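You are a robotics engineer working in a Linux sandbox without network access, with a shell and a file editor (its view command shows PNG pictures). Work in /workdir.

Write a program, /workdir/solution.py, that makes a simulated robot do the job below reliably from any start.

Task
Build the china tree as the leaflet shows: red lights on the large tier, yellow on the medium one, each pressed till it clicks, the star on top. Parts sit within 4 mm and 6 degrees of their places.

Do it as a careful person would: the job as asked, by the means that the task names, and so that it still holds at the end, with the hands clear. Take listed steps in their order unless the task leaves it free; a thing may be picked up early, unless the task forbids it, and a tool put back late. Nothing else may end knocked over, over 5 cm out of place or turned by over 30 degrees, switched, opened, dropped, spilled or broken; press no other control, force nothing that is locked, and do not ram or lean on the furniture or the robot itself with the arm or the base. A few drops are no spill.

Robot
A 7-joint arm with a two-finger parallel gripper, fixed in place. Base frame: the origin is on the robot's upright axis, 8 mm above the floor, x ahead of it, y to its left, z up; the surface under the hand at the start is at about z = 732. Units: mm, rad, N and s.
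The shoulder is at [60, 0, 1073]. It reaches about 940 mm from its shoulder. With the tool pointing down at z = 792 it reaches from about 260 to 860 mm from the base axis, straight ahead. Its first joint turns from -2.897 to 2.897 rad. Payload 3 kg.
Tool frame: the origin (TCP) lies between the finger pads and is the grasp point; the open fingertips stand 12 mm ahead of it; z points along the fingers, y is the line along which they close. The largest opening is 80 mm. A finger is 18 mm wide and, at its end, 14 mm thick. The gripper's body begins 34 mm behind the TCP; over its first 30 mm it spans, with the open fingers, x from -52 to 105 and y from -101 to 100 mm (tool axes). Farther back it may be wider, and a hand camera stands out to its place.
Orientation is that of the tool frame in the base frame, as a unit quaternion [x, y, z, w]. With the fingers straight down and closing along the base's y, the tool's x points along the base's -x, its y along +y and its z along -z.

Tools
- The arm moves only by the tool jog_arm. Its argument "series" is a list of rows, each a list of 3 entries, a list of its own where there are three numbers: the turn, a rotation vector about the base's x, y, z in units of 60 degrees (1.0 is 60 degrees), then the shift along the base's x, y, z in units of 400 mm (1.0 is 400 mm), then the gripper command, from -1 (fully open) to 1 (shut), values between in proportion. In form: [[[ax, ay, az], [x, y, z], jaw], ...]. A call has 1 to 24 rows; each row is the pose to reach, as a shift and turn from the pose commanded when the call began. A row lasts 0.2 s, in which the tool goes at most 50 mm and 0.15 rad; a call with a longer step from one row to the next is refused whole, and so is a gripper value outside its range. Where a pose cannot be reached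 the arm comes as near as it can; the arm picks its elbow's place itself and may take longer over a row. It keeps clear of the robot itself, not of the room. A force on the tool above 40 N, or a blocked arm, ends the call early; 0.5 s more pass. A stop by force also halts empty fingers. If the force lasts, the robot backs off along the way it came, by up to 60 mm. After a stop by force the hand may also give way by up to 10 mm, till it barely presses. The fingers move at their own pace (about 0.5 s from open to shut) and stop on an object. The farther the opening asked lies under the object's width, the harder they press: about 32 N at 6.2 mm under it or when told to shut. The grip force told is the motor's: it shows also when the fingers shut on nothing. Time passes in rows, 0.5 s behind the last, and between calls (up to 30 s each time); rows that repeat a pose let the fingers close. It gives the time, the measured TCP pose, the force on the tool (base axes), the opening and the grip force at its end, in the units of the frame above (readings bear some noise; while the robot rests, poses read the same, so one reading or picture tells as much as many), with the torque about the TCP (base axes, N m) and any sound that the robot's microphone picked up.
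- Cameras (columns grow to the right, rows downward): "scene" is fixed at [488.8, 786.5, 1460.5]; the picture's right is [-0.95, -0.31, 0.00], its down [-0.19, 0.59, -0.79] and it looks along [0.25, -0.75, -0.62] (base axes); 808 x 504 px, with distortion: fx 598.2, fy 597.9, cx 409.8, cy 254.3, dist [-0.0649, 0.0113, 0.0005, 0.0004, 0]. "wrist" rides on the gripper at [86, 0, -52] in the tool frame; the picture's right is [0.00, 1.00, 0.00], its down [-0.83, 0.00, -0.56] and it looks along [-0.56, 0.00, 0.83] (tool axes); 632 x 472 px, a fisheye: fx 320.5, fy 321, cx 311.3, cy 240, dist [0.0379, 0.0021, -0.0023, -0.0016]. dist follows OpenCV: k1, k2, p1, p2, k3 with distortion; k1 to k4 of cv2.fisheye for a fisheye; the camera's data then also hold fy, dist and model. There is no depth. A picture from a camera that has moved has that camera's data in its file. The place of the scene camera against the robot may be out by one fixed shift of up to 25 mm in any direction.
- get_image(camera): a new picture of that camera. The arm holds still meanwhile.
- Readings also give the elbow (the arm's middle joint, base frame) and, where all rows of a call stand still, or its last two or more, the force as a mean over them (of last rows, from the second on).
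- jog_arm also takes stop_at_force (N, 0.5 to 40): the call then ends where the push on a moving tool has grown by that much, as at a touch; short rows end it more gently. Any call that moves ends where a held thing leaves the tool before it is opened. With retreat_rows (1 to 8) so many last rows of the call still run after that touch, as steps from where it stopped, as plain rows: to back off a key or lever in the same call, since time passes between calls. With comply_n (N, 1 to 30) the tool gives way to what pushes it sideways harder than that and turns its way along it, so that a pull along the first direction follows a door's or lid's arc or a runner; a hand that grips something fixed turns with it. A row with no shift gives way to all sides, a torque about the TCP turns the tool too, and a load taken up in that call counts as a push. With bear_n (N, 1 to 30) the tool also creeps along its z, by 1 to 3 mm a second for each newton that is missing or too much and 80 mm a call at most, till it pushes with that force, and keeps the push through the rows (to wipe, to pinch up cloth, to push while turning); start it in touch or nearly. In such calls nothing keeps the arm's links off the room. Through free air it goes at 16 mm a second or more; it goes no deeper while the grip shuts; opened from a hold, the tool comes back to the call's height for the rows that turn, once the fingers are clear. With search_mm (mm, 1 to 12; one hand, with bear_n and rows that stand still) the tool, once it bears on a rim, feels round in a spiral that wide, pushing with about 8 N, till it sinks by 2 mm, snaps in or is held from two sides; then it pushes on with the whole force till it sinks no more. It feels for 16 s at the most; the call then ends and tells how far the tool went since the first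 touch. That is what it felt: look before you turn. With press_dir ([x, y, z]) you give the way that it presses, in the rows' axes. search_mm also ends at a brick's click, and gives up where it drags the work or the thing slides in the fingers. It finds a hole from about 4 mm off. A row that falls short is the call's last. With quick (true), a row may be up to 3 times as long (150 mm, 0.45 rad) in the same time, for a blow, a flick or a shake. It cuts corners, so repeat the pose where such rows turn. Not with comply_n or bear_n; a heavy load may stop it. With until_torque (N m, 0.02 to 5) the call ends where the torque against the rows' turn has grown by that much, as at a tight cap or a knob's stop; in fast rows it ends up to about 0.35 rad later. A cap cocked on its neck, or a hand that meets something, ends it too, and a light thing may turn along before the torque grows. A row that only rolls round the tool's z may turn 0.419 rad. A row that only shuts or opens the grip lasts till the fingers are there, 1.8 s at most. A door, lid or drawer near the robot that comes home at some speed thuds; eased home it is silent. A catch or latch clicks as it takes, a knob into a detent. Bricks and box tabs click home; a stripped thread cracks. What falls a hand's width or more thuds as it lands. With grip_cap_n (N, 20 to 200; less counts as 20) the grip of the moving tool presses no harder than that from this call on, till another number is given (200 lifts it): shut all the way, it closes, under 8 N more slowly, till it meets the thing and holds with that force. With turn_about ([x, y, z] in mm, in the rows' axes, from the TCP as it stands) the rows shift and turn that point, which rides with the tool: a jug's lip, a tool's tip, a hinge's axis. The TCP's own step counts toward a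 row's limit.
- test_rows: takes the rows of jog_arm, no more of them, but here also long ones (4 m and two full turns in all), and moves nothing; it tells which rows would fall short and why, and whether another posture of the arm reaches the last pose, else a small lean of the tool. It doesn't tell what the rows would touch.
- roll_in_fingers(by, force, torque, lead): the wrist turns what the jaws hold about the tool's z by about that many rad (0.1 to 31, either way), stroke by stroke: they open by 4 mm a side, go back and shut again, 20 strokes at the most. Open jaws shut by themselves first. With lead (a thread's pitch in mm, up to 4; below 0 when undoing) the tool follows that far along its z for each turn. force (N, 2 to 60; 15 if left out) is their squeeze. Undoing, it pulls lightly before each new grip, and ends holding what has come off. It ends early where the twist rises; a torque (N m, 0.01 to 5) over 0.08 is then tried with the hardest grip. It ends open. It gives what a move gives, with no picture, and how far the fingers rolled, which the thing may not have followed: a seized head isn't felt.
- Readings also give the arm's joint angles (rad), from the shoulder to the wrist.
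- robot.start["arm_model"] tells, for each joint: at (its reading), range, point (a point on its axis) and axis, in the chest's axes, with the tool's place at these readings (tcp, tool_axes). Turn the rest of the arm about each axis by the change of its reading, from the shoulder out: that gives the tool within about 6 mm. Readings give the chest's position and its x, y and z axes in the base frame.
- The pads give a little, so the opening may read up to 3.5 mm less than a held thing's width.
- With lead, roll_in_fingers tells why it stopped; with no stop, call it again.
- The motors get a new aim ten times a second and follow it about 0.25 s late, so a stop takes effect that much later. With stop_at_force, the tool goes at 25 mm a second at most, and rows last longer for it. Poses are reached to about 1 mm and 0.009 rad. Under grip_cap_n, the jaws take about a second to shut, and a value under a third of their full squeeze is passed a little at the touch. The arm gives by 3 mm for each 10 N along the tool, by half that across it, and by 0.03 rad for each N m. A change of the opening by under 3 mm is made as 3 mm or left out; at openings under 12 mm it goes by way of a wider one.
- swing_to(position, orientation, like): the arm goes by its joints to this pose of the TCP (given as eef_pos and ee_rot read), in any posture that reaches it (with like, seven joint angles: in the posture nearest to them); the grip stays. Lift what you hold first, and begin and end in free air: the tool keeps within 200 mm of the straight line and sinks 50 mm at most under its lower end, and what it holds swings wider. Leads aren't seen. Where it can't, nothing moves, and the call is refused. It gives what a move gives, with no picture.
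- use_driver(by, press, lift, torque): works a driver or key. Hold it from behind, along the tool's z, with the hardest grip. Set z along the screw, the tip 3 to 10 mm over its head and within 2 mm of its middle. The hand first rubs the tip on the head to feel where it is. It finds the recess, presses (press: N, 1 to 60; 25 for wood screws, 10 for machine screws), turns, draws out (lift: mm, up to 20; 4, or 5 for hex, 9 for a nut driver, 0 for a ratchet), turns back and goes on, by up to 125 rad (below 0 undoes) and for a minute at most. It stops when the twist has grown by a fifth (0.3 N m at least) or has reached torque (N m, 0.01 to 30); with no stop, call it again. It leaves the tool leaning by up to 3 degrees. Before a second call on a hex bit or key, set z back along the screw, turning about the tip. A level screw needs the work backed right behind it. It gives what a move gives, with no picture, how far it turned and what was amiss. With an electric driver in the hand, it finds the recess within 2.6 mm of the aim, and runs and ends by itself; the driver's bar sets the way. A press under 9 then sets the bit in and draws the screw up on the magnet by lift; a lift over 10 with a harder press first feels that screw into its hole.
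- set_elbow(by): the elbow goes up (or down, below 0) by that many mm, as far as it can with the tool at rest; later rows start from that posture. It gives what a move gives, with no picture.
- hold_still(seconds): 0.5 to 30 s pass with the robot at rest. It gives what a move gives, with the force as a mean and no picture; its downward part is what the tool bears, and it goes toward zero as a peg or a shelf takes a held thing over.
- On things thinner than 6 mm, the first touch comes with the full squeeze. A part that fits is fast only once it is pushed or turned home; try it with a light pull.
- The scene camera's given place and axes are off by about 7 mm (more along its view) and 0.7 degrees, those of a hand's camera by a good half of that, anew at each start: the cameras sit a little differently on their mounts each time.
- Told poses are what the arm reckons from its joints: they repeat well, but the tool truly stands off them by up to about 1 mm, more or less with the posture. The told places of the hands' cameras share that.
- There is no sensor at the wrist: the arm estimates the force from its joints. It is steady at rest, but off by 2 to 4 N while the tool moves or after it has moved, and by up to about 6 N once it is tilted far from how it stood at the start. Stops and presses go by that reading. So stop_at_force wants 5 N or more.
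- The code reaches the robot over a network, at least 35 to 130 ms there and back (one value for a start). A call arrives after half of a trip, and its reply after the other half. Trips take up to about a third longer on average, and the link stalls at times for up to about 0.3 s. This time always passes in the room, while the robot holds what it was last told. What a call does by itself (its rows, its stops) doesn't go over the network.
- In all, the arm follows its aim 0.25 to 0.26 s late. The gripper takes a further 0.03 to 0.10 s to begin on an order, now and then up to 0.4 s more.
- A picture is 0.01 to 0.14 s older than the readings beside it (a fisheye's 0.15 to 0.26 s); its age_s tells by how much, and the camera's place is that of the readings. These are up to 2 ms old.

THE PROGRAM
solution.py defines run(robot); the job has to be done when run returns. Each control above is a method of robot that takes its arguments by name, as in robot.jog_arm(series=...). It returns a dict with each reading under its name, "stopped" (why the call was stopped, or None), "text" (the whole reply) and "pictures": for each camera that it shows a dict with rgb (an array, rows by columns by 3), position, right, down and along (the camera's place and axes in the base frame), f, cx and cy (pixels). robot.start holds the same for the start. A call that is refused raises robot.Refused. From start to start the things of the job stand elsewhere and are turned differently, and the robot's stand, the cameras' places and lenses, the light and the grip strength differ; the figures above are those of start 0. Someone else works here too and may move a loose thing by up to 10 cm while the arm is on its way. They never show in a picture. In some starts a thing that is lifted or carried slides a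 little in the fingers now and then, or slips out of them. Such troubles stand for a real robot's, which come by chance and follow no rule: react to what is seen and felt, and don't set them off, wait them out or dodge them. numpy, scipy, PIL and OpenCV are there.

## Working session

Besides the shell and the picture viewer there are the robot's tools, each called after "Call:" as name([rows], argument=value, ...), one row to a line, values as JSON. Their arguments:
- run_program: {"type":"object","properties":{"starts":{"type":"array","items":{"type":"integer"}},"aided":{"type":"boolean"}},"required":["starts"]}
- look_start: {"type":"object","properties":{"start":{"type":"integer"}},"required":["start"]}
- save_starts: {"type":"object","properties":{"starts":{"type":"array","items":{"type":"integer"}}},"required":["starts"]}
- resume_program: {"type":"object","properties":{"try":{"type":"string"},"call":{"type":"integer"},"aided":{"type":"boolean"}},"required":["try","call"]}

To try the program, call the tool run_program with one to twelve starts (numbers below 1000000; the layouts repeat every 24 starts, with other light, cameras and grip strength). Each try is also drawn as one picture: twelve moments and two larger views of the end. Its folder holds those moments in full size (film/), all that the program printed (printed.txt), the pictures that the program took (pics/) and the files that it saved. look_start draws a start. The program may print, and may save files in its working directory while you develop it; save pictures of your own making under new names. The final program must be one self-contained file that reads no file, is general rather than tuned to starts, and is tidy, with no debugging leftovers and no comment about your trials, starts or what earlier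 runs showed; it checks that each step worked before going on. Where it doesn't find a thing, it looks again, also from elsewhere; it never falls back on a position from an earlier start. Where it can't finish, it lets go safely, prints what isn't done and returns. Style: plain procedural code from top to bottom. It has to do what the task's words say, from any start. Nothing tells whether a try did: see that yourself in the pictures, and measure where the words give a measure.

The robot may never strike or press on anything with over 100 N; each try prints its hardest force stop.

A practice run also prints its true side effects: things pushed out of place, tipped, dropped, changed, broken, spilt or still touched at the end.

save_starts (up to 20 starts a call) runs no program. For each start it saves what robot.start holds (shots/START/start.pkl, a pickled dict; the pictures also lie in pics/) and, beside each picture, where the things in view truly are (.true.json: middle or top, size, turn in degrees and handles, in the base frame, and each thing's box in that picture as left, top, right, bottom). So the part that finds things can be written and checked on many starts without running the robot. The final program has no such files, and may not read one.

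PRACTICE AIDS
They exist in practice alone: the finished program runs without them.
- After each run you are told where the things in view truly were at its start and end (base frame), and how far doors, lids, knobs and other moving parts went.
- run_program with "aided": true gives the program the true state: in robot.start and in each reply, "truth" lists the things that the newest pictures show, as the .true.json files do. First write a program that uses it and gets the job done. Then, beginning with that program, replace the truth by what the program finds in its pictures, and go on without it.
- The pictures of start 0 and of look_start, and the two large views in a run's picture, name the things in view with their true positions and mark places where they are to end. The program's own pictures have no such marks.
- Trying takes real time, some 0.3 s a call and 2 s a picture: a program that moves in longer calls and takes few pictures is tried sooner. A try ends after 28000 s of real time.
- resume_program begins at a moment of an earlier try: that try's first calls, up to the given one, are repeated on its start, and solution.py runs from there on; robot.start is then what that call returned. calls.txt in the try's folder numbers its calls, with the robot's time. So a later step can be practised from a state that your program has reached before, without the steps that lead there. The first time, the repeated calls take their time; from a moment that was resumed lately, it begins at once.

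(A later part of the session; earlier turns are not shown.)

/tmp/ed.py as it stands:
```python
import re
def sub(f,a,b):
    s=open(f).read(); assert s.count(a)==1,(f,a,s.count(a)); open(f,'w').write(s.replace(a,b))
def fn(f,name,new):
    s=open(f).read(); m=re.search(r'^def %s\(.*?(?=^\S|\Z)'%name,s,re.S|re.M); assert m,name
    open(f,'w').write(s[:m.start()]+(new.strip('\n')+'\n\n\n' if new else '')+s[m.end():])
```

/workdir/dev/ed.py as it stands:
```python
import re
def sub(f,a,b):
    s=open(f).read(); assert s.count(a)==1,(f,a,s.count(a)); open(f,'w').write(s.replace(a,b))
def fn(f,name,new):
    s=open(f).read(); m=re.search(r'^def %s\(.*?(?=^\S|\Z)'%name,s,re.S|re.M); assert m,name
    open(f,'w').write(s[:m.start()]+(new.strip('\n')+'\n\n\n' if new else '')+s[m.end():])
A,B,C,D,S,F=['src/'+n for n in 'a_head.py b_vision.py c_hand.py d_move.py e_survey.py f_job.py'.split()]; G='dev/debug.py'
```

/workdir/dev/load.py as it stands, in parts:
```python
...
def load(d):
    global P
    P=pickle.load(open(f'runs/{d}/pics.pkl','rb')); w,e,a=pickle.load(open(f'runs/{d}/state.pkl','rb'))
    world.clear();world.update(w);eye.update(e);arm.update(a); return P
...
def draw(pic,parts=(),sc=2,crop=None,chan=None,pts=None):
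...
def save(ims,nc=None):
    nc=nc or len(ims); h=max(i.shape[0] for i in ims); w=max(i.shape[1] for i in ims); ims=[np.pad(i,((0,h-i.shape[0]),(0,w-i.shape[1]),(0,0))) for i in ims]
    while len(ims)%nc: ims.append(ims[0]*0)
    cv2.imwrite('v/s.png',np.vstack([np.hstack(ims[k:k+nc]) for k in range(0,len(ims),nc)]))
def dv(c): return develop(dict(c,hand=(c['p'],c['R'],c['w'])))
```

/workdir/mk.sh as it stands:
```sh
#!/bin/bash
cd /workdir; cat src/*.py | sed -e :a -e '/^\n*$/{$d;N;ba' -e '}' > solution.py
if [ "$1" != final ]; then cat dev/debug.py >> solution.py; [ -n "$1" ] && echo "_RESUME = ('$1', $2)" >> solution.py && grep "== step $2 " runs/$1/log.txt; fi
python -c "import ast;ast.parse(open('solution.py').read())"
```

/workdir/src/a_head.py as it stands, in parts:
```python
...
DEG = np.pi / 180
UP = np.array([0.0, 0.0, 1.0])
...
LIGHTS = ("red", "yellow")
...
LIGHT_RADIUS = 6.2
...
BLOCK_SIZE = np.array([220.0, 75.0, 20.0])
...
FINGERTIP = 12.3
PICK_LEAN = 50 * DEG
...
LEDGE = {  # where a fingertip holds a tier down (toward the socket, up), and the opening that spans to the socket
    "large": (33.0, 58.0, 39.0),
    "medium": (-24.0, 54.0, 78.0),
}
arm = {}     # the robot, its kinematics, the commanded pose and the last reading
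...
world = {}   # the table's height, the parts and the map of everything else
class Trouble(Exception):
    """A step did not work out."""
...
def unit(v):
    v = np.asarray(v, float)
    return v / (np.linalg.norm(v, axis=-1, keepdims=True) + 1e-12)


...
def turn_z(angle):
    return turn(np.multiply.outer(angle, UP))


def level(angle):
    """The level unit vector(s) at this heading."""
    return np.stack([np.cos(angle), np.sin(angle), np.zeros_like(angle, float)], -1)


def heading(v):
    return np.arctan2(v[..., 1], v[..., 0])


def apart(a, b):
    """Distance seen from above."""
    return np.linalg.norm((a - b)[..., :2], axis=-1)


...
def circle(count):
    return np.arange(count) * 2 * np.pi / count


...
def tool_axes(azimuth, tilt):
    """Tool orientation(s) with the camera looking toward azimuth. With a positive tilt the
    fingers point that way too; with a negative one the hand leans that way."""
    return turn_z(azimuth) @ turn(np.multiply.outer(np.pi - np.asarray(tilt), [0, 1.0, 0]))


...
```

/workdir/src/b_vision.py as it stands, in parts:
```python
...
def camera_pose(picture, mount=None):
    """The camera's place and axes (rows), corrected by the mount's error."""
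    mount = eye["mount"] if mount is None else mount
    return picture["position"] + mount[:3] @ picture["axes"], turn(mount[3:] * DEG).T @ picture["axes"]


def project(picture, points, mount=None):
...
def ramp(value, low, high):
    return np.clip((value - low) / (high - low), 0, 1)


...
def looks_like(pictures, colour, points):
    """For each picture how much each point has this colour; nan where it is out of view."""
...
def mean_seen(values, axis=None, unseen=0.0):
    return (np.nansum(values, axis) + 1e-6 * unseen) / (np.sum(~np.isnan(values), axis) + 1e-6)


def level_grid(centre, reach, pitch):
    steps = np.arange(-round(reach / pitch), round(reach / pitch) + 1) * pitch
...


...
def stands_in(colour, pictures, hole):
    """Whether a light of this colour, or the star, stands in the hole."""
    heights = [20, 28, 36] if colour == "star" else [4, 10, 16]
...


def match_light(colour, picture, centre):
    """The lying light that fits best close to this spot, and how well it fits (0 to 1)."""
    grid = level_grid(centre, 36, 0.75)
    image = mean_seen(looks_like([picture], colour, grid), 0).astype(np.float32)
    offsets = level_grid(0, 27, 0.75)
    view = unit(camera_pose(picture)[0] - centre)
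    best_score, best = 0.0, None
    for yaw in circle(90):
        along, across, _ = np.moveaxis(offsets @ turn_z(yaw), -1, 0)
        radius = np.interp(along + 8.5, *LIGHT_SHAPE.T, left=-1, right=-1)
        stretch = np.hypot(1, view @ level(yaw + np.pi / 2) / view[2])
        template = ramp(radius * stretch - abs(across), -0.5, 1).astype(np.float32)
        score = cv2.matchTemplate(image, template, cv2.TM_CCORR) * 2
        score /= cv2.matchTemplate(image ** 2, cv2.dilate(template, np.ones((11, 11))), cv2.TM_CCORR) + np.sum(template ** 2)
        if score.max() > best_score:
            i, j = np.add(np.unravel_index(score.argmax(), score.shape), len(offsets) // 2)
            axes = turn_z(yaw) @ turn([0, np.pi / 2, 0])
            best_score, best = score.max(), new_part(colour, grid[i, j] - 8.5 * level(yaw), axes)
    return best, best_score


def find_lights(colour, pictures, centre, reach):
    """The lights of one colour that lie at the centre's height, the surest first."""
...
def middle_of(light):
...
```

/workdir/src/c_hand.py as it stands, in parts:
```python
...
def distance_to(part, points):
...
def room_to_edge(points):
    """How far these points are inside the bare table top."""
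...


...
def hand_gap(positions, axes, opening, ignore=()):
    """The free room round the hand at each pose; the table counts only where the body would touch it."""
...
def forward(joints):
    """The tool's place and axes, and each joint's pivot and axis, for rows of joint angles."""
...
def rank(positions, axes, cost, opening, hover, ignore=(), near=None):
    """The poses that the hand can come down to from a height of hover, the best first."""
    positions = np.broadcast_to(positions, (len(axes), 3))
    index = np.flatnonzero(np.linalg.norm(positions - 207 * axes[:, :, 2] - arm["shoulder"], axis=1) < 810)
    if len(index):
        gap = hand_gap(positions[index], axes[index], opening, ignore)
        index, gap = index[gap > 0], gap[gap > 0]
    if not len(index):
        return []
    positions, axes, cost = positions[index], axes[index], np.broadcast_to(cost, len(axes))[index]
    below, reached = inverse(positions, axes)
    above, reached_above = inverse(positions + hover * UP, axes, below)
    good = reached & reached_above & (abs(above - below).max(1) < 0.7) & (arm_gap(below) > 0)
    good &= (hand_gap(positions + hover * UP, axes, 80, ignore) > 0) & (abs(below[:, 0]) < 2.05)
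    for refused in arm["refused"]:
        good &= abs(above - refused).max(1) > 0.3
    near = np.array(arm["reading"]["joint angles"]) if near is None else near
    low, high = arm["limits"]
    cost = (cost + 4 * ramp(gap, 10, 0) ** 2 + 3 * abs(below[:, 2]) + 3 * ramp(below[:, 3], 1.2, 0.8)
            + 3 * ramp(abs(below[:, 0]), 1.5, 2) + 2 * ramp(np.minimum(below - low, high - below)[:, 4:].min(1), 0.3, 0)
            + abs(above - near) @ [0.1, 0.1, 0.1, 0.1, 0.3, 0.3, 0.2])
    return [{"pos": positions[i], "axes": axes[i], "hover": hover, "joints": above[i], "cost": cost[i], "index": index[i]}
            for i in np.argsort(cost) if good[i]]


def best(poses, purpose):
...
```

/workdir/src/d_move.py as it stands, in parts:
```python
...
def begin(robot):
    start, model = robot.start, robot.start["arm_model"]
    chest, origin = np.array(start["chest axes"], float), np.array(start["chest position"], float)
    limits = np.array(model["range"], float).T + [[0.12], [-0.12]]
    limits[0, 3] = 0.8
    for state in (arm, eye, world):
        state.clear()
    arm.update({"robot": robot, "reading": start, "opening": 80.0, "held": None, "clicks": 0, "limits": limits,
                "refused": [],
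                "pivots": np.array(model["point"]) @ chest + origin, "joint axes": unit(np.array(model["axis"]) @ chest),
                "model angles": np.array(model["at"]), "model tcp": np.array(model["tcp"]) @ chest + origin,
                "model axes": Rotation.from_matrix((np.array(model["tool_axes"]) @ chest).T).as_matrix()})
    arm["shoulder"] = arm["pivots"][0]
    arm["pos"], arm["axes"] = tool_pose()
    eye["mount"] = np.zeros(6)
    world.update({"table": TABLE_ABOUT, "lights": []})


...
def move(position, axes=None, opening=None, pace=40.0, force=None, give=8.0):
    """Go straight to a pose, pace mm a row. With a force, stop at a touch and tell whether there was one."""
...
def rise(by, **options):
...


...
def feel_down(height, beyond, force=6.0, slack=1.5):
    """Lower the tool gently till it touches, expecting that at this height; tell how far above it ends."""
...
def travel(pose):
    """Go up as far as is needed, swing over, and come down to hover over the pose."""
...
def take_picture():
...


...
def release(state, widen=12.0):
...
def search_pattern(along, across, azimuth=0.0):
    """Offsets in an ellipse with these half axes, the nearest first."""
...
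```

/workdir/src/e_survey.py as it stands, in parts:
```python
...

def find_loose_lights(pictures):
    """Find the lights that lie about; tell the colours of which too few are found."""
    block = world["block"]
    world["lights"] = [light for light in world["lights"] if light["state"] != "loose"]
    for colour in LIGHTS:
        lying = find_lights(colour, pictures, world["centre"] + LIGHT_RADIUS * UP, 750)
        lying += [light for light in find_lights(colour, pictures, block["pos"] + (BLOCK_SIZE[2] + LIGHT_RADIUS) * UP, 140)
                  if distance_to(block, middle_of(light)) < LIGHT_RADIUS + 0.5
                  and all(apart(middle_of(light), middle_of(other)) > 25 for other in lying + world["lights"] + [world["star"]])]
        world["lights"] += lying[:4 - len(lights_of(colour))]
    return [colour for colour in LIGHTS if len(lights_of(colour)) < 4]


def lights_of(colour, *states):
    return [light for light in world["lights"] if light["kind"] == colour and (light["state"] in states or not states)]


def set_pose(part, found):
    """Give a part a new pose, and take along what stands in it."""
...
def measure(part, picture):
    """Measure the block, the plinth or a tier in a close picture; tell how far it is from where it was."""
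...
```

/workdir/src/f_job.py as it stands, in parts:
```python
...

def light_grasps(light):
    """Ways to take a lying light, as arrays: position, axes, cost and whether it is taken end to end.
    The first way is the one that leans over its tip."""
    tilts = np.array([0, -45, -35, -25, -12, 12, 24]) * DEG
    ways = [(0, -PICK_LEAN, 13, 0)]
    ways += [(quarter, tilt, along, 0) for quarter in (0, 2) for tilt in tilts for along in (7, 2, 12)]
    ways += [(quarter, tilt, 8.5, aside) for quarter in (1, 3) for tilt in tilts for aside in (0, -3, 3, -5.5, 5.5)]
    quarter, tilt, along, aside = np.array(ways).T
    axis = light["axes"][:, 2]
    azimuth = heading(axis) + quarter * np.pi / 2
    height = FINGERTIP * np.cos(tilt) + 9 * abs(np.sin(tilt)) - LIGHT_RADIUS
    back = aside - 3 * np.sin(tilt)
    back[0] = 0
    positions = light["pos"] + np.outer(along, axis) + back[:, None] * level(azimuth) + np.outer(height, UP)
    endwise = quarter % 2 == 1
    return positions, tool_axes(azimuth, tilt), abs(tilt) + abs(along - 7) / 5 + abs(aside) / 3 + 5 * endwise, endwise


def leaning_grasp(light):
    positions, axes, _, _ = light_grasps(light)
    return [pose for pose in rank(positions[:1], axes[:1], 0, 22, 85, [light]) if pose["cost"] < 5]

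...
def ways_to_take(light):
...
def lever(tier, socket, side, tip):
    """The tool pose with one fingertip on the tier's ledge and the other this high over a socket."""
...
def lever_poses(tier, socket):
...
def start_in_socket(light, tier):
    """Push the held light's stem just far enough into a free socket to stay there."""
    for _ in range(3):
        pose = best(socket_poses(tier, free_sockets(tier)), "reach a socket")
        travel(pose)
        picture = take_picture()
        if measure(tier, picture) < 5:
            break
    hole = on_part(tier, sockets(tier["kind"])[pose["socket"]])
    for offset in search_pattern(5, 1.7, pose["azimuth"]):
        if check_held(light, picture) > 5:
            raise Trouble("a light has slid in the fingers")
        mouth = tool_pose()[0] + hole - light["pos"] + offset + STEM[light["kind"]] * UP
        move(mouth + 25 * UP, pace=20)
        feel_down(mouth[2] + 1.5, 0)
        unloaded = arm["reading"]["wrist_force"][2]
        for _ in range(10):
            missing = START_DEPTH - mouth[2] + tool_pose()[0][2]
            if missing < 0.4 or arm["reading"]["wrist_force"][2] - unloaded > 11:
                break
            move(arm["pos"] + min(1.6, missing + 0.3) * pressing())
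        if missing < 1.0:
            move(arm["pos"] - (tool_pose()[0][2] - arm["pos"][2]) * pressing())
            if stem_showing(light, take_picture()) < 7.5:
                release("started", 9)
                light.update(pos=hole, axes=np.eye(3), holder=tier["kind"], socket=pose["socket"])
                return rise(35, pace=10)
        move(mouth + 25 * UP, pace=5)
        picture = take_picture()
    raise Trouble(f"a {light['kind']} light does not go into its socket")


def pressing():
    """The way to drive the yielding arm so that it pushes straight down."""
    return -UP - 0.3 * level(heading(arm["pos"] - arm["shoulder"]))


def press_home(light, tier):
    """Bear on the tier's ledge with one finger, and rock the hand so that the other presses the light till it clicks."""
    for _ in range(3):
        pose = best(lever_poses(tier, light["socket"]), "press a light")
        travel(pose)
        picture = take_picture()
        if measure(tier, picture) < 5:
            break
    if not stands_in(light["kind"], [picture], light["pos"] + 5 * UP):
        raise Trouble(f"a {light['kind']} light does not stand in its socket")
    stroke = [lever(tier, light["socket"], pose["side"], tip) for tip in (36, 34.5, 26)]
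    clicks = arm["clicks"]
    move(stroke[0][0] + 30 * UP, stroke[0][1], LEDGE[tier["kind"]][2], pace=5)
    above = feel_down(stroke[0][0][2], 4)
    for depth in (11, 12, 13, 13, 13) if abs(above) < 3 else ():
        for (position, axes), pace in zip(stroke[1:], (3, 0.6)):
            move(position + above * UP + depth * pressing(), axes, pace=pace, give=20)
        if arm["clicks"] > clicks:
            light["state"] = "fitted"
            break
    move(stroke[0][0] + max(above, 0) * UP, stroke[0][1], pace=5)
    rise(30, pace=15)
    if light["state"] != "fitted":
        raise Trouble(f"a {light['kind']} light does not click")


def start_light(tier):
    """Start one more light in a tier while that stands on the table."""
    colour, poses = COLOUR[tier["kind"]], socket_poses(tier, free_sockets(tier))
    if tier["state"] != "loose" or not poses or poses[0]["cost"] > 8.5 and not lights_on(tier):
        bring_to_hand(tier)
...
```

```bash
cd /workdir && for r in 031_start1 031_start5 031_start6 032_start{2,4,7,8,9,15,16}; do echo "--- $r"; grep ' push ' runs/$r/log.txt | awk '{m=0;for(i=3;i<=NF;i++){split($i,a,"/");if(a[2]+0>m)m=a[2]+0};printf "%s ", m} END{print ""}'; awk '/press_home/{if(n)printf "| ";n=1} /\* (None|snap)/&&n{match($0,/\] \[[^]]*\]/);s=substr($0,RSTART+3,RLENGTH-4);split(s,f,", ");printf "%s%.0f(%.0f) ",($3=="snap"?"S":""),f[3],sqrt(f[1]^2+f[2]^2)} /inspect/{n=0}' runs/$r/log.txt | cut -c1-420; echo; done; grep -B3 'stopped' runs/032_start1[56]/log.txt | sed 's/  */ /g' | cut -c20-170
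```

```text
--- 031_start1
5 8 3 8 6 8 4 5 
16(1) S19(1) | 16(1) S19(0) | 15(4) 16(4) 13(8) 20(4) 16(8) S20(4) | 14(6) 14(8) 13(10) S14(5) | 12(6) S18(0) | 16(5) 19(3) 16(5) 21(0) 18(7) S19(3) | 15(4) S18(3) | 16(2) S19(2) 0(2) 

--- 031_start5
2 5 6 7 3 4 8 8 
17(2) S21(3) | 16(3) S18(3) | 16(6) S18(6) | 18(1) S21(2) | 18(6) S19(0) | 17(2) S17(2) | 15(2) S20(3) | 18(3) S20(3) 1(2) -0(1) 

--- 031_start6
5 4 5 4 5 5 2 5 
16(4) S18(1) | 17(5) S18(3) | 17(1) S19(1) | 17(2) S17(2) | 18(5) S18(1) | 18(4) S21(4) | 16(1) S21(2) | 15(2) S19(1) 

--- 032_start2
9 14 8 4 8 10 6 11 
25(1) S29(2) | 24(5) S26(4) | 24(5) S24(4) | 24(3) S29(3) 23(3) S4(2) | 23(3) 25(2) 21(2) 24(4) 24(3) 28(5) 22(3) 29(5) 24(4) 26(5) | 23(4) 26(5) 20(3) 25(2) 22(4) 26(4) 24(5) 28(2) 23(5) 26(2) | 21(3) 24(2) 23(3) 27(3) 21(4) 28(4) 24(4) 28(2) 24(5) 30(3) | 21(2) 21(4) 23(4) 25(1) 22(4) 25(3) 23(5) 24(4) 23(5) 25(5) | 

--- 032_start4
4 6 11 6 7 10 11 8 
18(4) S21(2) | 20(1) S23(1) | 19(1) S22(4) | 16(5) S20(1) 19(2) S21(2) | 19(2) S22(1) | 18(2) S21(1) | 18(3) S22(1) 

--- 032_start7
11 7 12 14 12 8 11 6 
21(1) S24(2) | 20(3) S23(3) | 22(4) S24(5) | 21(1) S23(1) 21(5) S24(3) | 19(4) S24(1) | 20(2) S21(1) | 20(4) S23(1) 

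--- 032_start8
12 6 8 15 8 6 11 11 
20(1) S21(1) | 19(2) S20(2) | 16(6) 16(7) 13(12) 19(5) 18(7) 21(7) 17(8) 18(9) 18(6) 18(9) | 18(8) 18(11) 15(12) S17(10) | 16(8) 16(10) 16(11) 5(2) | 18(7) 17(8) 16(12) 20(5) 18(8) 19(8) 18(9) 20(12) 16(8) 19(12) | 16(7) 16(13) 16(15) 19(10) 19(10) 21(8) 17(10) 20(11) 18(11) 18(13) | 16(6) 16(13) 16(12) 19(6) 18(11) S20(6) 18(3) S19(1) | 15(4) S17(1) | 17(3) S20(2) | 16(4) S20(4) 

--- 032_start9
4 8 5 4 6 4 6 3 
16(1) S19(2) | 15(4) S16(3) | 15(4) S16(2) | 17(2) S20(2) 14(5) S18(1) | 16(3) S18(3) | 16(3) S0(2) | 15(3) 18(2) 15(1) 19(1) 19(3) 22(2) 17(3) 22(4) 19(2) 22(1) | 14(2) 20(3) 18(3) 18(3) 18(3) 21(3) 17(1) 22(3) 18(3) 22(3) | 15(2) 19(3) 16(1) 21(3) 16(2) 22(0) 18(3) 21(1) 18(2) 22(2) | 15(2) 18(2) 17(2) 20(3) 17(1) 21(3) 17(2) 22(1) 17(2) 21(2) | 

--- 032_start15
9 9 13 4 11 10 6 6 
18(3) S20(1) | 18(2) S19(1) | 20(3) S20(4) | 18(2) S20(3) 17(3) S20(2) | 16(3) S20(2) | 18(1) S18(2) | 18(1) S22(1) 

--- 032_start16
7 4 4 3 6 5 
16(2) S21(3) | 19(4) S21(2) | 19(1) S25(2) | 18(1) S19(3) 

g.txt- 407 travel pose[470.9 336. 758.2] q[ 0.7 0.3 -0. 2.4 -0.4 0.3 1.2] c0.7 -> None 
g.txt- 409 pic 51
g.txt- 409 refind yellow@[463.8 336.8 750.5]/-8.0/90.0 -> True q0.46 true[ 0.8 -0.7 -0.5] y83.0 t90
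g.txt: 411 * None stopped in row 19: the force o [469.8, 335.9, 758.4] [-0.6, -1.1, 2.0] 24.4 yel750/90

g.txt- 590 travel pose[ 607.2 375.6 1004.7] q[ 0.6 0.4 0. 1.6 0. 1.1 -1.6] c0.4 -> None 
g.txt- 592 pic 75
g.txt- 592 measure small@[606.9 375.6 889.9]/79.7/0.3 -> 0.37 q1.00 true[ 0.1 -0.4 0.1] y-11.0 t0
g.txt: 594 * None stopped in row 13: the force o [607.1, 376.1, 1005.5] [-0.2, -0.9, 2.2] 8.1 sma932/0 tre995/0

g.txt- 21 measure block@[ 574.9 -140.2 746.7]/-95.7/0.0 -> 4.43 q1.00 true[-0.9 -0.8 -6.7] y-96.0 t0
g.txt- 21 set_table 746.70 -> None 
g.txt- 22 travel pose[ 428.8 -184.8 759. ] q[-0.5 0.2 0. 2.7 -0. 0.3 -3.1] c2.2 -> None 
g.txt: 24 * None stopped in row 16: the force o [428.7, -184.6, 753.1] [-0.9, -0.4, -0.4] 14.3 yel746/90
```

```bash
cd /workdir && cat > dev/pr.py <<'E'
import re,glob,sys,numpy as np
R=[]
for f in [g for a in sys.argv[1:] for g in glob.glob(f'runs/{a}*/log.txt')]:
    n=0
    for l in open(f):
        if 'press_home' in l and '!!' not in l: n=1; kind='red@' in l
        elif ' * ' in l and n in(1,2) and 'stopped' not in l:
            p,F=[np.array(eval(x)) for x in re.findall(r'\[[^]]*\]',l)[:2]]
            d=p[:2]-[60,0]; r=np.hypot(*d); R.append((kind,n,r,F[:2]@d/r,np.cross(d/r,F[:2]),F[2])); n+=1
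R=np.array(R)
for k in (1,0):
  for a in range(400,850,50):
    o=''
    for n in (1,2):
        m=(R[:,0]==k)&(R[:,1]==n)&(R[:,2]>=a)&(R[:,2]<a+50)
        if m.any(): o+=f'  n{m.sum()} {R[m,3:].mean(0).round(1)} sd{R[m,3:].std(0).round(1)}'
    if o: print(k,a,o)
E
python dev/pr.py 029 030 031 032 2>/dev/null
```

```text
1 450   n4 [-1.2  0.6 22. ] sd[1.1 2.  2.8]  n4 [-0.9 -0.3 25.9] sd[1.2 1.8 3.3]
1 500   n2 [-3.   2.  20.9] sd[1.  0.8 1. ]  n2 [-3.5  1.2 23.6] sd[1.3 0.9 0.7]
1 550   n6 [-0.1 -1.4 20.8] sd[2.7 1.7 3.1]  n6 [ 0.  -0.1 23.2] sd[2.8 2.2 2.1]
1 600   n10 [-0.  -0.3 18.8] sd[1.3 0.8 1.5]  n10 [-1.7 -0.8 21.2] sd[1.2 1.2 1.8]
1 650   n4 [ 0.9 -0.3 17.7] sd[1.4 0.7 1.3]  n4 [-0.6 -0.  20.3] sd[0.5 1.6 0.8]
1 700   n14 [ 2.8 -0.4 16.9] sd[1.9 1.1 1.3]  n14 [ 1.  -0.2 18.9] sd[1.7 0.9 1.4]
1 750   n8 [ 6.3 -0.4 16.2] sd[1.3 1.4 1.1]  n8 [ 9.1  0.2 16.1] sd[2.8 1.3 1. ]
0 500   n5 [ 2.3 -1.9 22.3] sd[0.6 1.3 0.8]  n4 [-2.3 -1.7 24. ] sd[1.3 1.2 1.7]
0 550   n4 [-0.1  1.6 20.2] sd[3.3 1.7 0.5]  n4 [-1.7  0.2 23. ] sd[0.9 0.4 1.2]
0 600   n7 [ 0.9 -0.  18. ] sd[1.7 0.8 1.3]  n7 [ 0.2 -0.3 21.4] sd[1.  1.1 0.9]
0 650   n18 [ 1.7 -0.7 16.7] sd[2.  0.8 1.4]  n17 [ 0.8 -0.5 19.5] sd[1.3 1.4 1.4]
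0 700   n6 [ 4.1 -0.1 15.4] sd[1.1 1.3 1.7]  n6 [ 1.1 -0.  18.7] sd[1.2 1.7 0.6]
0 750   n4 [ 3.4 -0.3 16.6] sd[0.9 1.1 0.9]  n4 [ 1.5 -0.6 18.8] sd[1.2 0.3 0.9]
```

```bash
cd /workdir && cat > /tmp/p.py <<'E'
exec(open('dev/ed.py').read())
fn(F,'pressing','''
def pressing():
    """The way to drive the yielding arm so that it pushes straight down."""
    reach = arm["pos"] - arm["shoulder"]
    return -UP - np.interp(np.hypot(*reach[:2]), [600, 720, 800], [0.3, 0.23, 0.14]) * level(heading(reach))
''')
fn(F,'press_home','''
def press_home(light, tier):
    """Bear on the tier's ledge with one finger, and rock the hand so that the other presses the light till it clicks."""
    for _ in range(3):
        pose = best(lever_poses(tier, light["socket"]), "press a light")
        travel(pose)
        picture = take_picture()
        if measure(tier, picture) < 5:
            break
    if not stands_in(light["kind"], [picture], light["pos"] + 5 * UP):
        raise Trouble(f"a {light['kind']} light does not stand in its socket")
    rest, rest_axes = lever(tier, light["socket"], pose["side"], 35.5)
    move(rest + 30 * UP, rest_axes, LEDGE[tier["kind"]][2], pace=5)
    above = feel_down(rest[2], 4)
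    clicks, drive = arm["clicks"], above * UP + 9 * pressing()
    for force, tip in ((17, 26), (21, 25.3), (25, 24.6), (28, 24), (30, 24)) if abs(above) < 3 else ():
        with suppress(Trouble):
            move(rest + drive, rest_axes, pace=3, give=25)
            felt = np.array(arm["reading"]["wrist_force"])
            drive += 0.12 * felt * [1, 1, 0] + np.clip(0.5 * (force - felt[2]), -3, 3) * pressing()
            position, axes = lever(tier, light["socket"], pose["side"], tip)
            move(position + drive, axes, pace=0.5, give=25)
        if arm["clicks"] > clicks:
            light["state"] = "fitted"
            break
    move(rest + max(above, 0) * UP, rest_axes, pace=4)
    rise(30, pace=15)
    if light["state"] != "fitted":
        raise Trouble(f"a {light['kind']} light does not click")
''')
sub(F,'''    for offset in search_pattern(5, 1.7, pose["azimuth"]):
        if check''','''    clicks = arm["clicks"]
    for offset in search_pattern(5, 1.7, pose["azimuth"]):
        if check''')
sub(F,'release("started", 9)','release("fitted" if arm["clicks"] > clicks else "started", 9)')
E
python /tmp/p.py; grep -B26 -m1 'cannot be taken' runs/032_start7/log.txt | grep -v -e ' pic ' -e travel | sed 's/  */ /g' | cut -c1-150
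cat > /tmp/t.py <<'E'
exec(open('dev/load.py').read())
ims=[]
for run,col in (('032_start12','red'),('032_start16','yellow')):
    load(run)
    for l in lights_of(col,'loose'):
        m=middle_of(l); print(run,m,round(heading(l['axes'][:,2])/DEG),len(ways_to_take(l)),(m-world['block']['pos'])@world['block']['axes'],l['axes'][:,2]@world['block']['axes'],apart(m,arm['shoulder']))
        c=min(P[-8:],key=lambda c:np.linalg.norm(project(dv(c),m)-[316,200])); pic=dv(c); u=project(pic,m).astype(int)
        ims.append(draw(pic,[l],3,(max(u[0]-60,0),max(u[1]-60,0),u[0]+60,u[1]+60)))
save(ims)
E
python /tmp/t.py
```

```text
 56 start_in_socket red@[ 434.7 -105.4 741.6]/100.0/90.0 large@[359.7 408. 735.1]/53.7/0.0
 62 measure large@[424. 398.2 735.1]/55.9/0.0 -> 66.79 q1.00 true[ 0. 1.8 -0.1] y-79.0 t0
 65 measure large@[423.8 398.5 735.1]/55.8/0.0 -> 0.39 q0.85 true[ 0.2 1.5 -0.1] y-79.0 t0
 65 check_held red@[348.8 447.3 859.8]/-71.5/0.2 -> 0.15 q0.54 true[0.2 0.7 0.7] y109.0 t1
 67 feel_down 783.89 0 -> 0.11 
 77 push -0.1/4 0.7/4 2.1/6 4.0/6 4.2/8 4.3/8 4.4/9 5.1/11 5.0/3 
 78 stem_showing red@[348.5 447.1 764.1]/-71.4/0.3 -> 3.50 q0.54 true[0.5 0.9 0.4] y109.0 t1
 80 take_lying red@[396.4 -38.7 741.3]/12.0/90.0
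 80 move_aside red@[396.4 -38.7 741.3]/12.0/90.0
 86 refind red@[413. -36.7 741.3]/-168.0/90.0 -> False q0.54 true[ 2.3 0.5 -0.3] y11.0 t90
 89 refind red@[397.1 -40.2 741.3]/12.0/90.0 -> False q0.54 true[ 1.6 0.5 -0.3] y11.0 t90
 92 refind red@[413. -36.7 741.3]/-168.0/90.0 -> False q0.54 true[ 2.3 0.5 -0.3] y11.0 t90
 95 refind red@[397.9 -39.5 741.3]/12.0/90.0 -> False q0.54 true[ 0.8 -0.3 -0.3] y11.0 t90
 95 !! move_aside red@[396.4 -38.7 741.3]/12.0/90.0 Trouble('a red light cannot be taken')
032_start12 [539.71  13.15 744.6 ] -96 0 [ 50.08 -45.05   6.22] [ 1.   -0.06  0.  ] 479.79730957981974
032_start12 [1076.71  -35.6   744.6 ] 68 0 [ 76.75 493.5    6.29] [-0.94  0.34 -0.  ] 1017.2341777233294
032_start16 [940.55 -49.02 746.9 ] -124 0 [-127.17  355.67    5.7 ] [ 0.88 -0.47 -0.  ] 881.8191513921927
032_start16 [ 660.05 -357.27  746.9 ] 36 95 [207.66 107.5    5.76] [-0.67  0.75 -0.  ] 698.3222237790354
```

View /workdir/v/s.png

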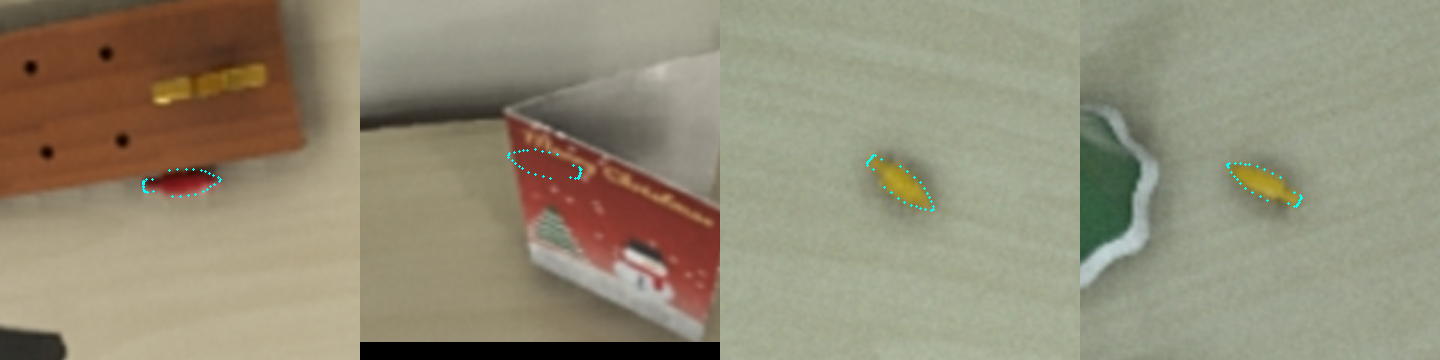

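```bash
cd /workdir && grep -B26 -m1 'cannot be taken' runs/032_start7/log.txt | grep ' pic ' | tail -4 | tr '\n' ' '
cat > /tmp/t.py <<'E'
exec(open('dev/load.py').read())
ims=[]
load('032_start7')
for c in P:
    if c['tag'] in('c86','c89'):
        pic=dv(c); u=project(pic,np.array([407,-38,741.])).astype(int); cr=(max(u[0]-60,0),max(u[1]-60,0),u[0]+60,u[1]+60)
        l,q=match_light('red',pic,np.array([407,-38,741.3])); print(q, pic['position']-[407,-38,741])
        ims+=[draw(pic,[l],3,cr),draw(pic,[l],3,cr,'red')]
load('032_start12')
m=np.array([350,123,744.])
pics=[dv(c) for c in P[-6:]]
print([ (project(p,m).round(), looks_like([p],'red',m+3*level(circle(6))).mean().round(2)) for p in pics], room_to_edge(m))
print([middle_of(l) for l in find_lights('red',pics,world['centre']+6.2*UP,750)])
l=lights_of('red','loose')[0]
pos,ax,cost,end=light_grasps(l)
g=hand_gap(pos[end],ax[end],46,[l]); print(g.reshape(2,7,5).round(1)[:,[0,4,5]])
import json
o=[]
for s in range(24):
    T=[]
    for f in glob.glob(f'shots/{s}/pics/*.true.json'):
        t=json.load(open(f)); T+=t if isinstance(t,list) else t['things']
    r=[np.hypot(t['centre'][0]-60,t['centre'][1]) for t in T if 'light' in t['name']]; o.append((s,int(min(r)),int(max(r))))
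print(o); print(pickle.load(open('shots/0/start.pkl','rb'))['arm_model']['range'][3])
save(ims)
E
python /tmp/t.py
```

```text
  86   pic 15   89   pic 16   92   pic 17   95   pic 18 0.9486919 [ 95.   21.1 107.1]
0.949279 [ 97.5  19.9 107.2]
[(array([197., 407.]), np.float32(nan)), (array([233., 496.]), np.float32(nan)), (array([295., 487.]), np.float32(nan)), (array([364., 489.]), np.float32(nan)), (array([397., 394.]), np.float32(nan)), (array([572., 265.]), np.float32(1.0))] 20.0
[array([349.21, 124.15, 744.6 ]), array([539.71,  13.15, 744.6 ]), array([1076.71,  -35.6 ,  744.6 ])]
[[[ -4.8  -5.2  -7.8  -7.7 -10.3]
  [ -6.4  -6.4  -8.4  -3.9 -10.3]
  [ -4.8  -3.5  -7.2  -1.   -7.2]]

 [[ -4.8  -7.8  -1.8 -10.3  -0.3]
  [ -4.8  -7.2  -3.5  -7.2  -1. ]
  [ -4.8  -7.8  -1.8 -10.3  -1.3]]]
[(0, 367, 837), (1, 478, 832), (2, 349, 743), (3, 393, 831), (4, 308, 739), (5, 435, 849), (6, 349, 743), (7, 349, 678), (8, 437, 687), (9, 477, 811), (10, 445, 827), (11, 469, 809), (12, 315, 791), (13, 523, 821), (14, 445, 748), (15, 383, 786), (16, 326, 882), (17, 350, 784), (18, 286, 646), (19, 381, 604), (20, 451, 764), (21, 407, 796), (22, 283, 818), (23, 421, 701)]
[0.10472, 3.03687]
```

View /workdir/v/s.png

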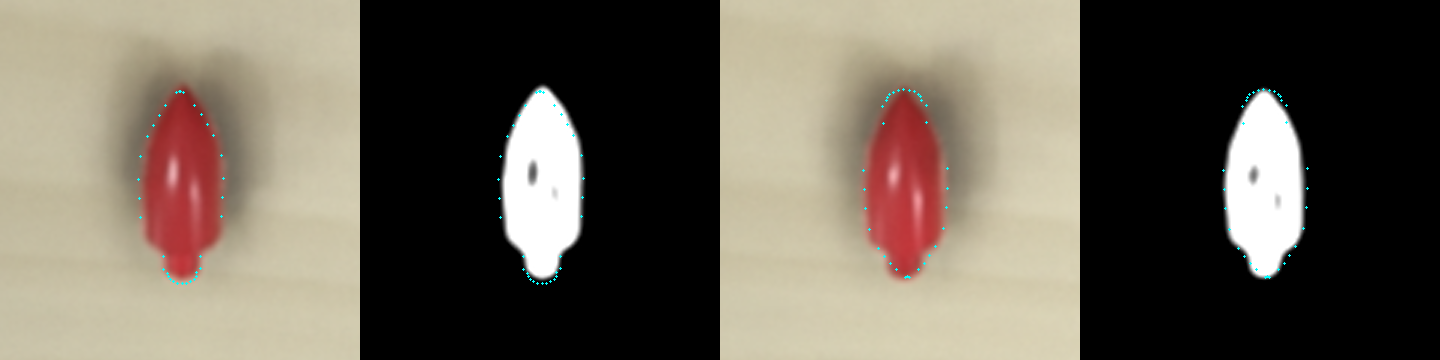

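```bash
cd /workdir && cat > /tmp/p.py <<'E'
exec(open('dev/ed.py').read())
sub(B,'''    offsets = level_grid(0, 27, 0.75)
    view = unit(camera_pose(picture)[0] - centre)
''','''    offsets = level_grid(0, 24, 0.75)
    view = camera_pose(picture)[0] - centre
    rays = offsets + np.linspace(-5.6, 5.6, 9).reshape(-1, 1, 1, 1) * view / view[2]
''')
sub(B,'''        along, across, _ = np.moveaxis(offsets @ turn_z(yaw), -1, 0)
''','''        along, across, height = np.moveaxis(rays @ turn_z(yaw), -1, 0)
''')
sub(B,'''        stretch = np.hypot(1, view @ level(yaw + np.pi / 2) / view[2])
        template = ramp(radius * stretch - abs(across), -0.5, 1).astype(np.float32)
''','''        template = ramp(np.max(radius - np.hypot(across, height), 0), -0.7, 0.7).astype(np.float32)
''')
fn(F,'light_grasps','''
def light_grasps(light):
    """Ways to take a lying light, as arrays: position, axes, cost and whether it is taken end to end.
    The first way is the one that leans over its tip."""
    tilts = np.array([0, -45, -35, -25, -12, 12, 24]) * DEG
    ways = [(0, 0, -PICK_LEAN, 13, 0)]
    ways += [(quarter, skew, tilt, along, 0) for quarter in (0, 2) for tilt in tilts
             for along, skew in ((7, 0), (2, 0), (12, 0), (7, -20), (7, 20))]
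    ways += [(quarter, skew, tilt, 8.5, aside) for quarter in (1, 3) for tilt in tilts
             for aside in (0, -3, 3, -5.5, 5.5) for skew in (0, -5, 5, -12, 12) if abs(aside) + abs(skew) / 3 < 7.5]
    quarter, skew, tilt, along, aside = np.array(ways).T
    axis = light["axes"][:, 2]
    azimuth = heading(axis) + (90 * quarter + skew) * DEG
    height = FINGERTIP * np.cos(tilt) + 9 * abs(np.sin(tilt)) - LIGHT_RADIUS
    back = aside - 3 * np.sin(tilt)
    back[0] = 0
    positions = light["pos"] + np.outer(along, axis) + back[:, None] * level(azimuth) + np.outer(height, UP)
    endwise = quarter % 2 == 1
    cost = abs(tilt) + abs(along - 7) / 5 + abs(aside) / 3 + abs(skew) / 10 + 5 * endwise
    return positions, tool_axes(azimuth, tilt), cost, endwise
''')
fn(S,'find_loose_lights','''
def find_loose_lights(pictures):
    """Find the lights that lie on the table or the block; tell the colours of which too few are found."""
    block = world["block"]
    world["lights"] = [light for light in world["lights"] if light["state"] != "loose"]
    for colour in LIGHTS:
        lying = []
        for light in find_lights(colour, pictures, world["centre"] + LIGHT_RADIUS * UP, 750):
            around = np.fmax.reduce(looks_like(pictures, "wood", middle_of(light) + 26 * level(circle(24))))
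            if apart(light["pos"], arm["shoulder"]) < 920 and mean_seen(around) > 0.3:
                lying.append(light)
        for light in find_lights(colour, pictures, block["pos"] + (BLOCK_SIZE[2] + LIGHT_RADIUS) * UP, 140):
            nearest = min(apart(middle_of(light), middle_of(other)) for other in (*lying, *world["lights"], world["star"]))
            if distance_to(block, middle_of(light)) < LIGHT_RADIUS + 0.5 and nearest > 25:
                lying.append(light)
        world["lights"] += lying[:4 - len(lights_of(colour))]
    return [colour for colour in LIGHTS if len(lights_of(colour)) < 4]
''')
E
python /tmp/p.py
cat > /tmp/t.py <<'E'
exec(open('dev/load.py').read())
load('032_start7')
for c in P:
    if c['tag'] in('c86','c89','c92','c95'):
        t=time.time(); l,q=match_light('red',dv(c),np.array([407,-38,741.3])); print(q, heading(l['axes'][:,2])/DEG, middle_of(l),time.time()-t)
load('032_start12')
print(len(ways_to_take(lights_of('red','loose')[0])))
load('032_start16')
for q4 in (0.8,0.6,0.5,0.4,0.3,0.2):
    _,_,pv,_=forward(np.array([[0,0,0,q4,0,0,0.]])); arm['limits'][0,3]=q4
    w=ways_to_take(lights_of('yellow','loose')[0])
    print(q4,np.linalg.norm(pv[0,5]-arm['shoulder']),len(w),[(x['opening'],x['joints'],round(x['cost'],1)) for x in w[:1]])
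print(pv[0])
E
python /tmp/t.py
```

```text
0.98717964 11.999999999999998 [406.25 -38.   741.3 ] 0.13742423057556152
0.98315394 11.999999999999998 [406.25 -38.   741.3 ] 0.1314232349395752
0.98477584 11.999999999999998 [406.25 -38.   741.3 ] 0.13314390182495117
0.9866805 11.999999999999998 [406.25 -38.   741.3 ] 0.13187289237976074
2
0.8 709.4767301625614 0 []
0.6 717.7609742470518 8 [(46, array([-0.01,  1.22, -0.08,  0.94, -0.79,  0.38, -1.99]), np.float64(10.6))]
0.5 719.2391881408172 13 [(46, array([-0.04,  1.23,  0.01,  0.89, -0.93,  0.49, -1.87]), np.float64(10.2))]
0.4 718.9348904149799 12 [(46, array([ 0.01,  1.23, -0.08,  0.9 , -0.82,  0.46, -1.9 ]), np.float64(10.1))]
0.3 716.8488610111457 12 [(46, array([ 0.01,  1.23, -0.08,  0.9 , -0.81,  0.46, -1.9 ]), np.float64(10.1))]
0.2 712.9864474931372 12 [(46, array([ 0.01,  1.23, -0.08,  0.9 , -0.81,  0.46, -1.9 ]), np.float64(10.1))]
[[  60.1     0.1  1073.1 ]
 [  60.1     0.1  1073.1 ]
 [  60.09    0.04 1389.13]
 [ 142.62    0.12 1389.1 ]
 [ 138.06    0.06 1781.81]
 [ 138.06    0.06 1781.81]
 [  73.02    0.05 1904.08]]
```

```bash
cd /workdir && sed -i 's/limits\[0, 3\] = 0.8/limits[0, 3] = 0.55/' src/d_move.py && sed -i 's/3 \* ramp(below\[:, 3\], 1.2, 0.8)/6 * ramp(below[:, 3], 1.2, 0.5)/' src/c_hand.py && ./mk.sh
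```

```text
(no output)
```

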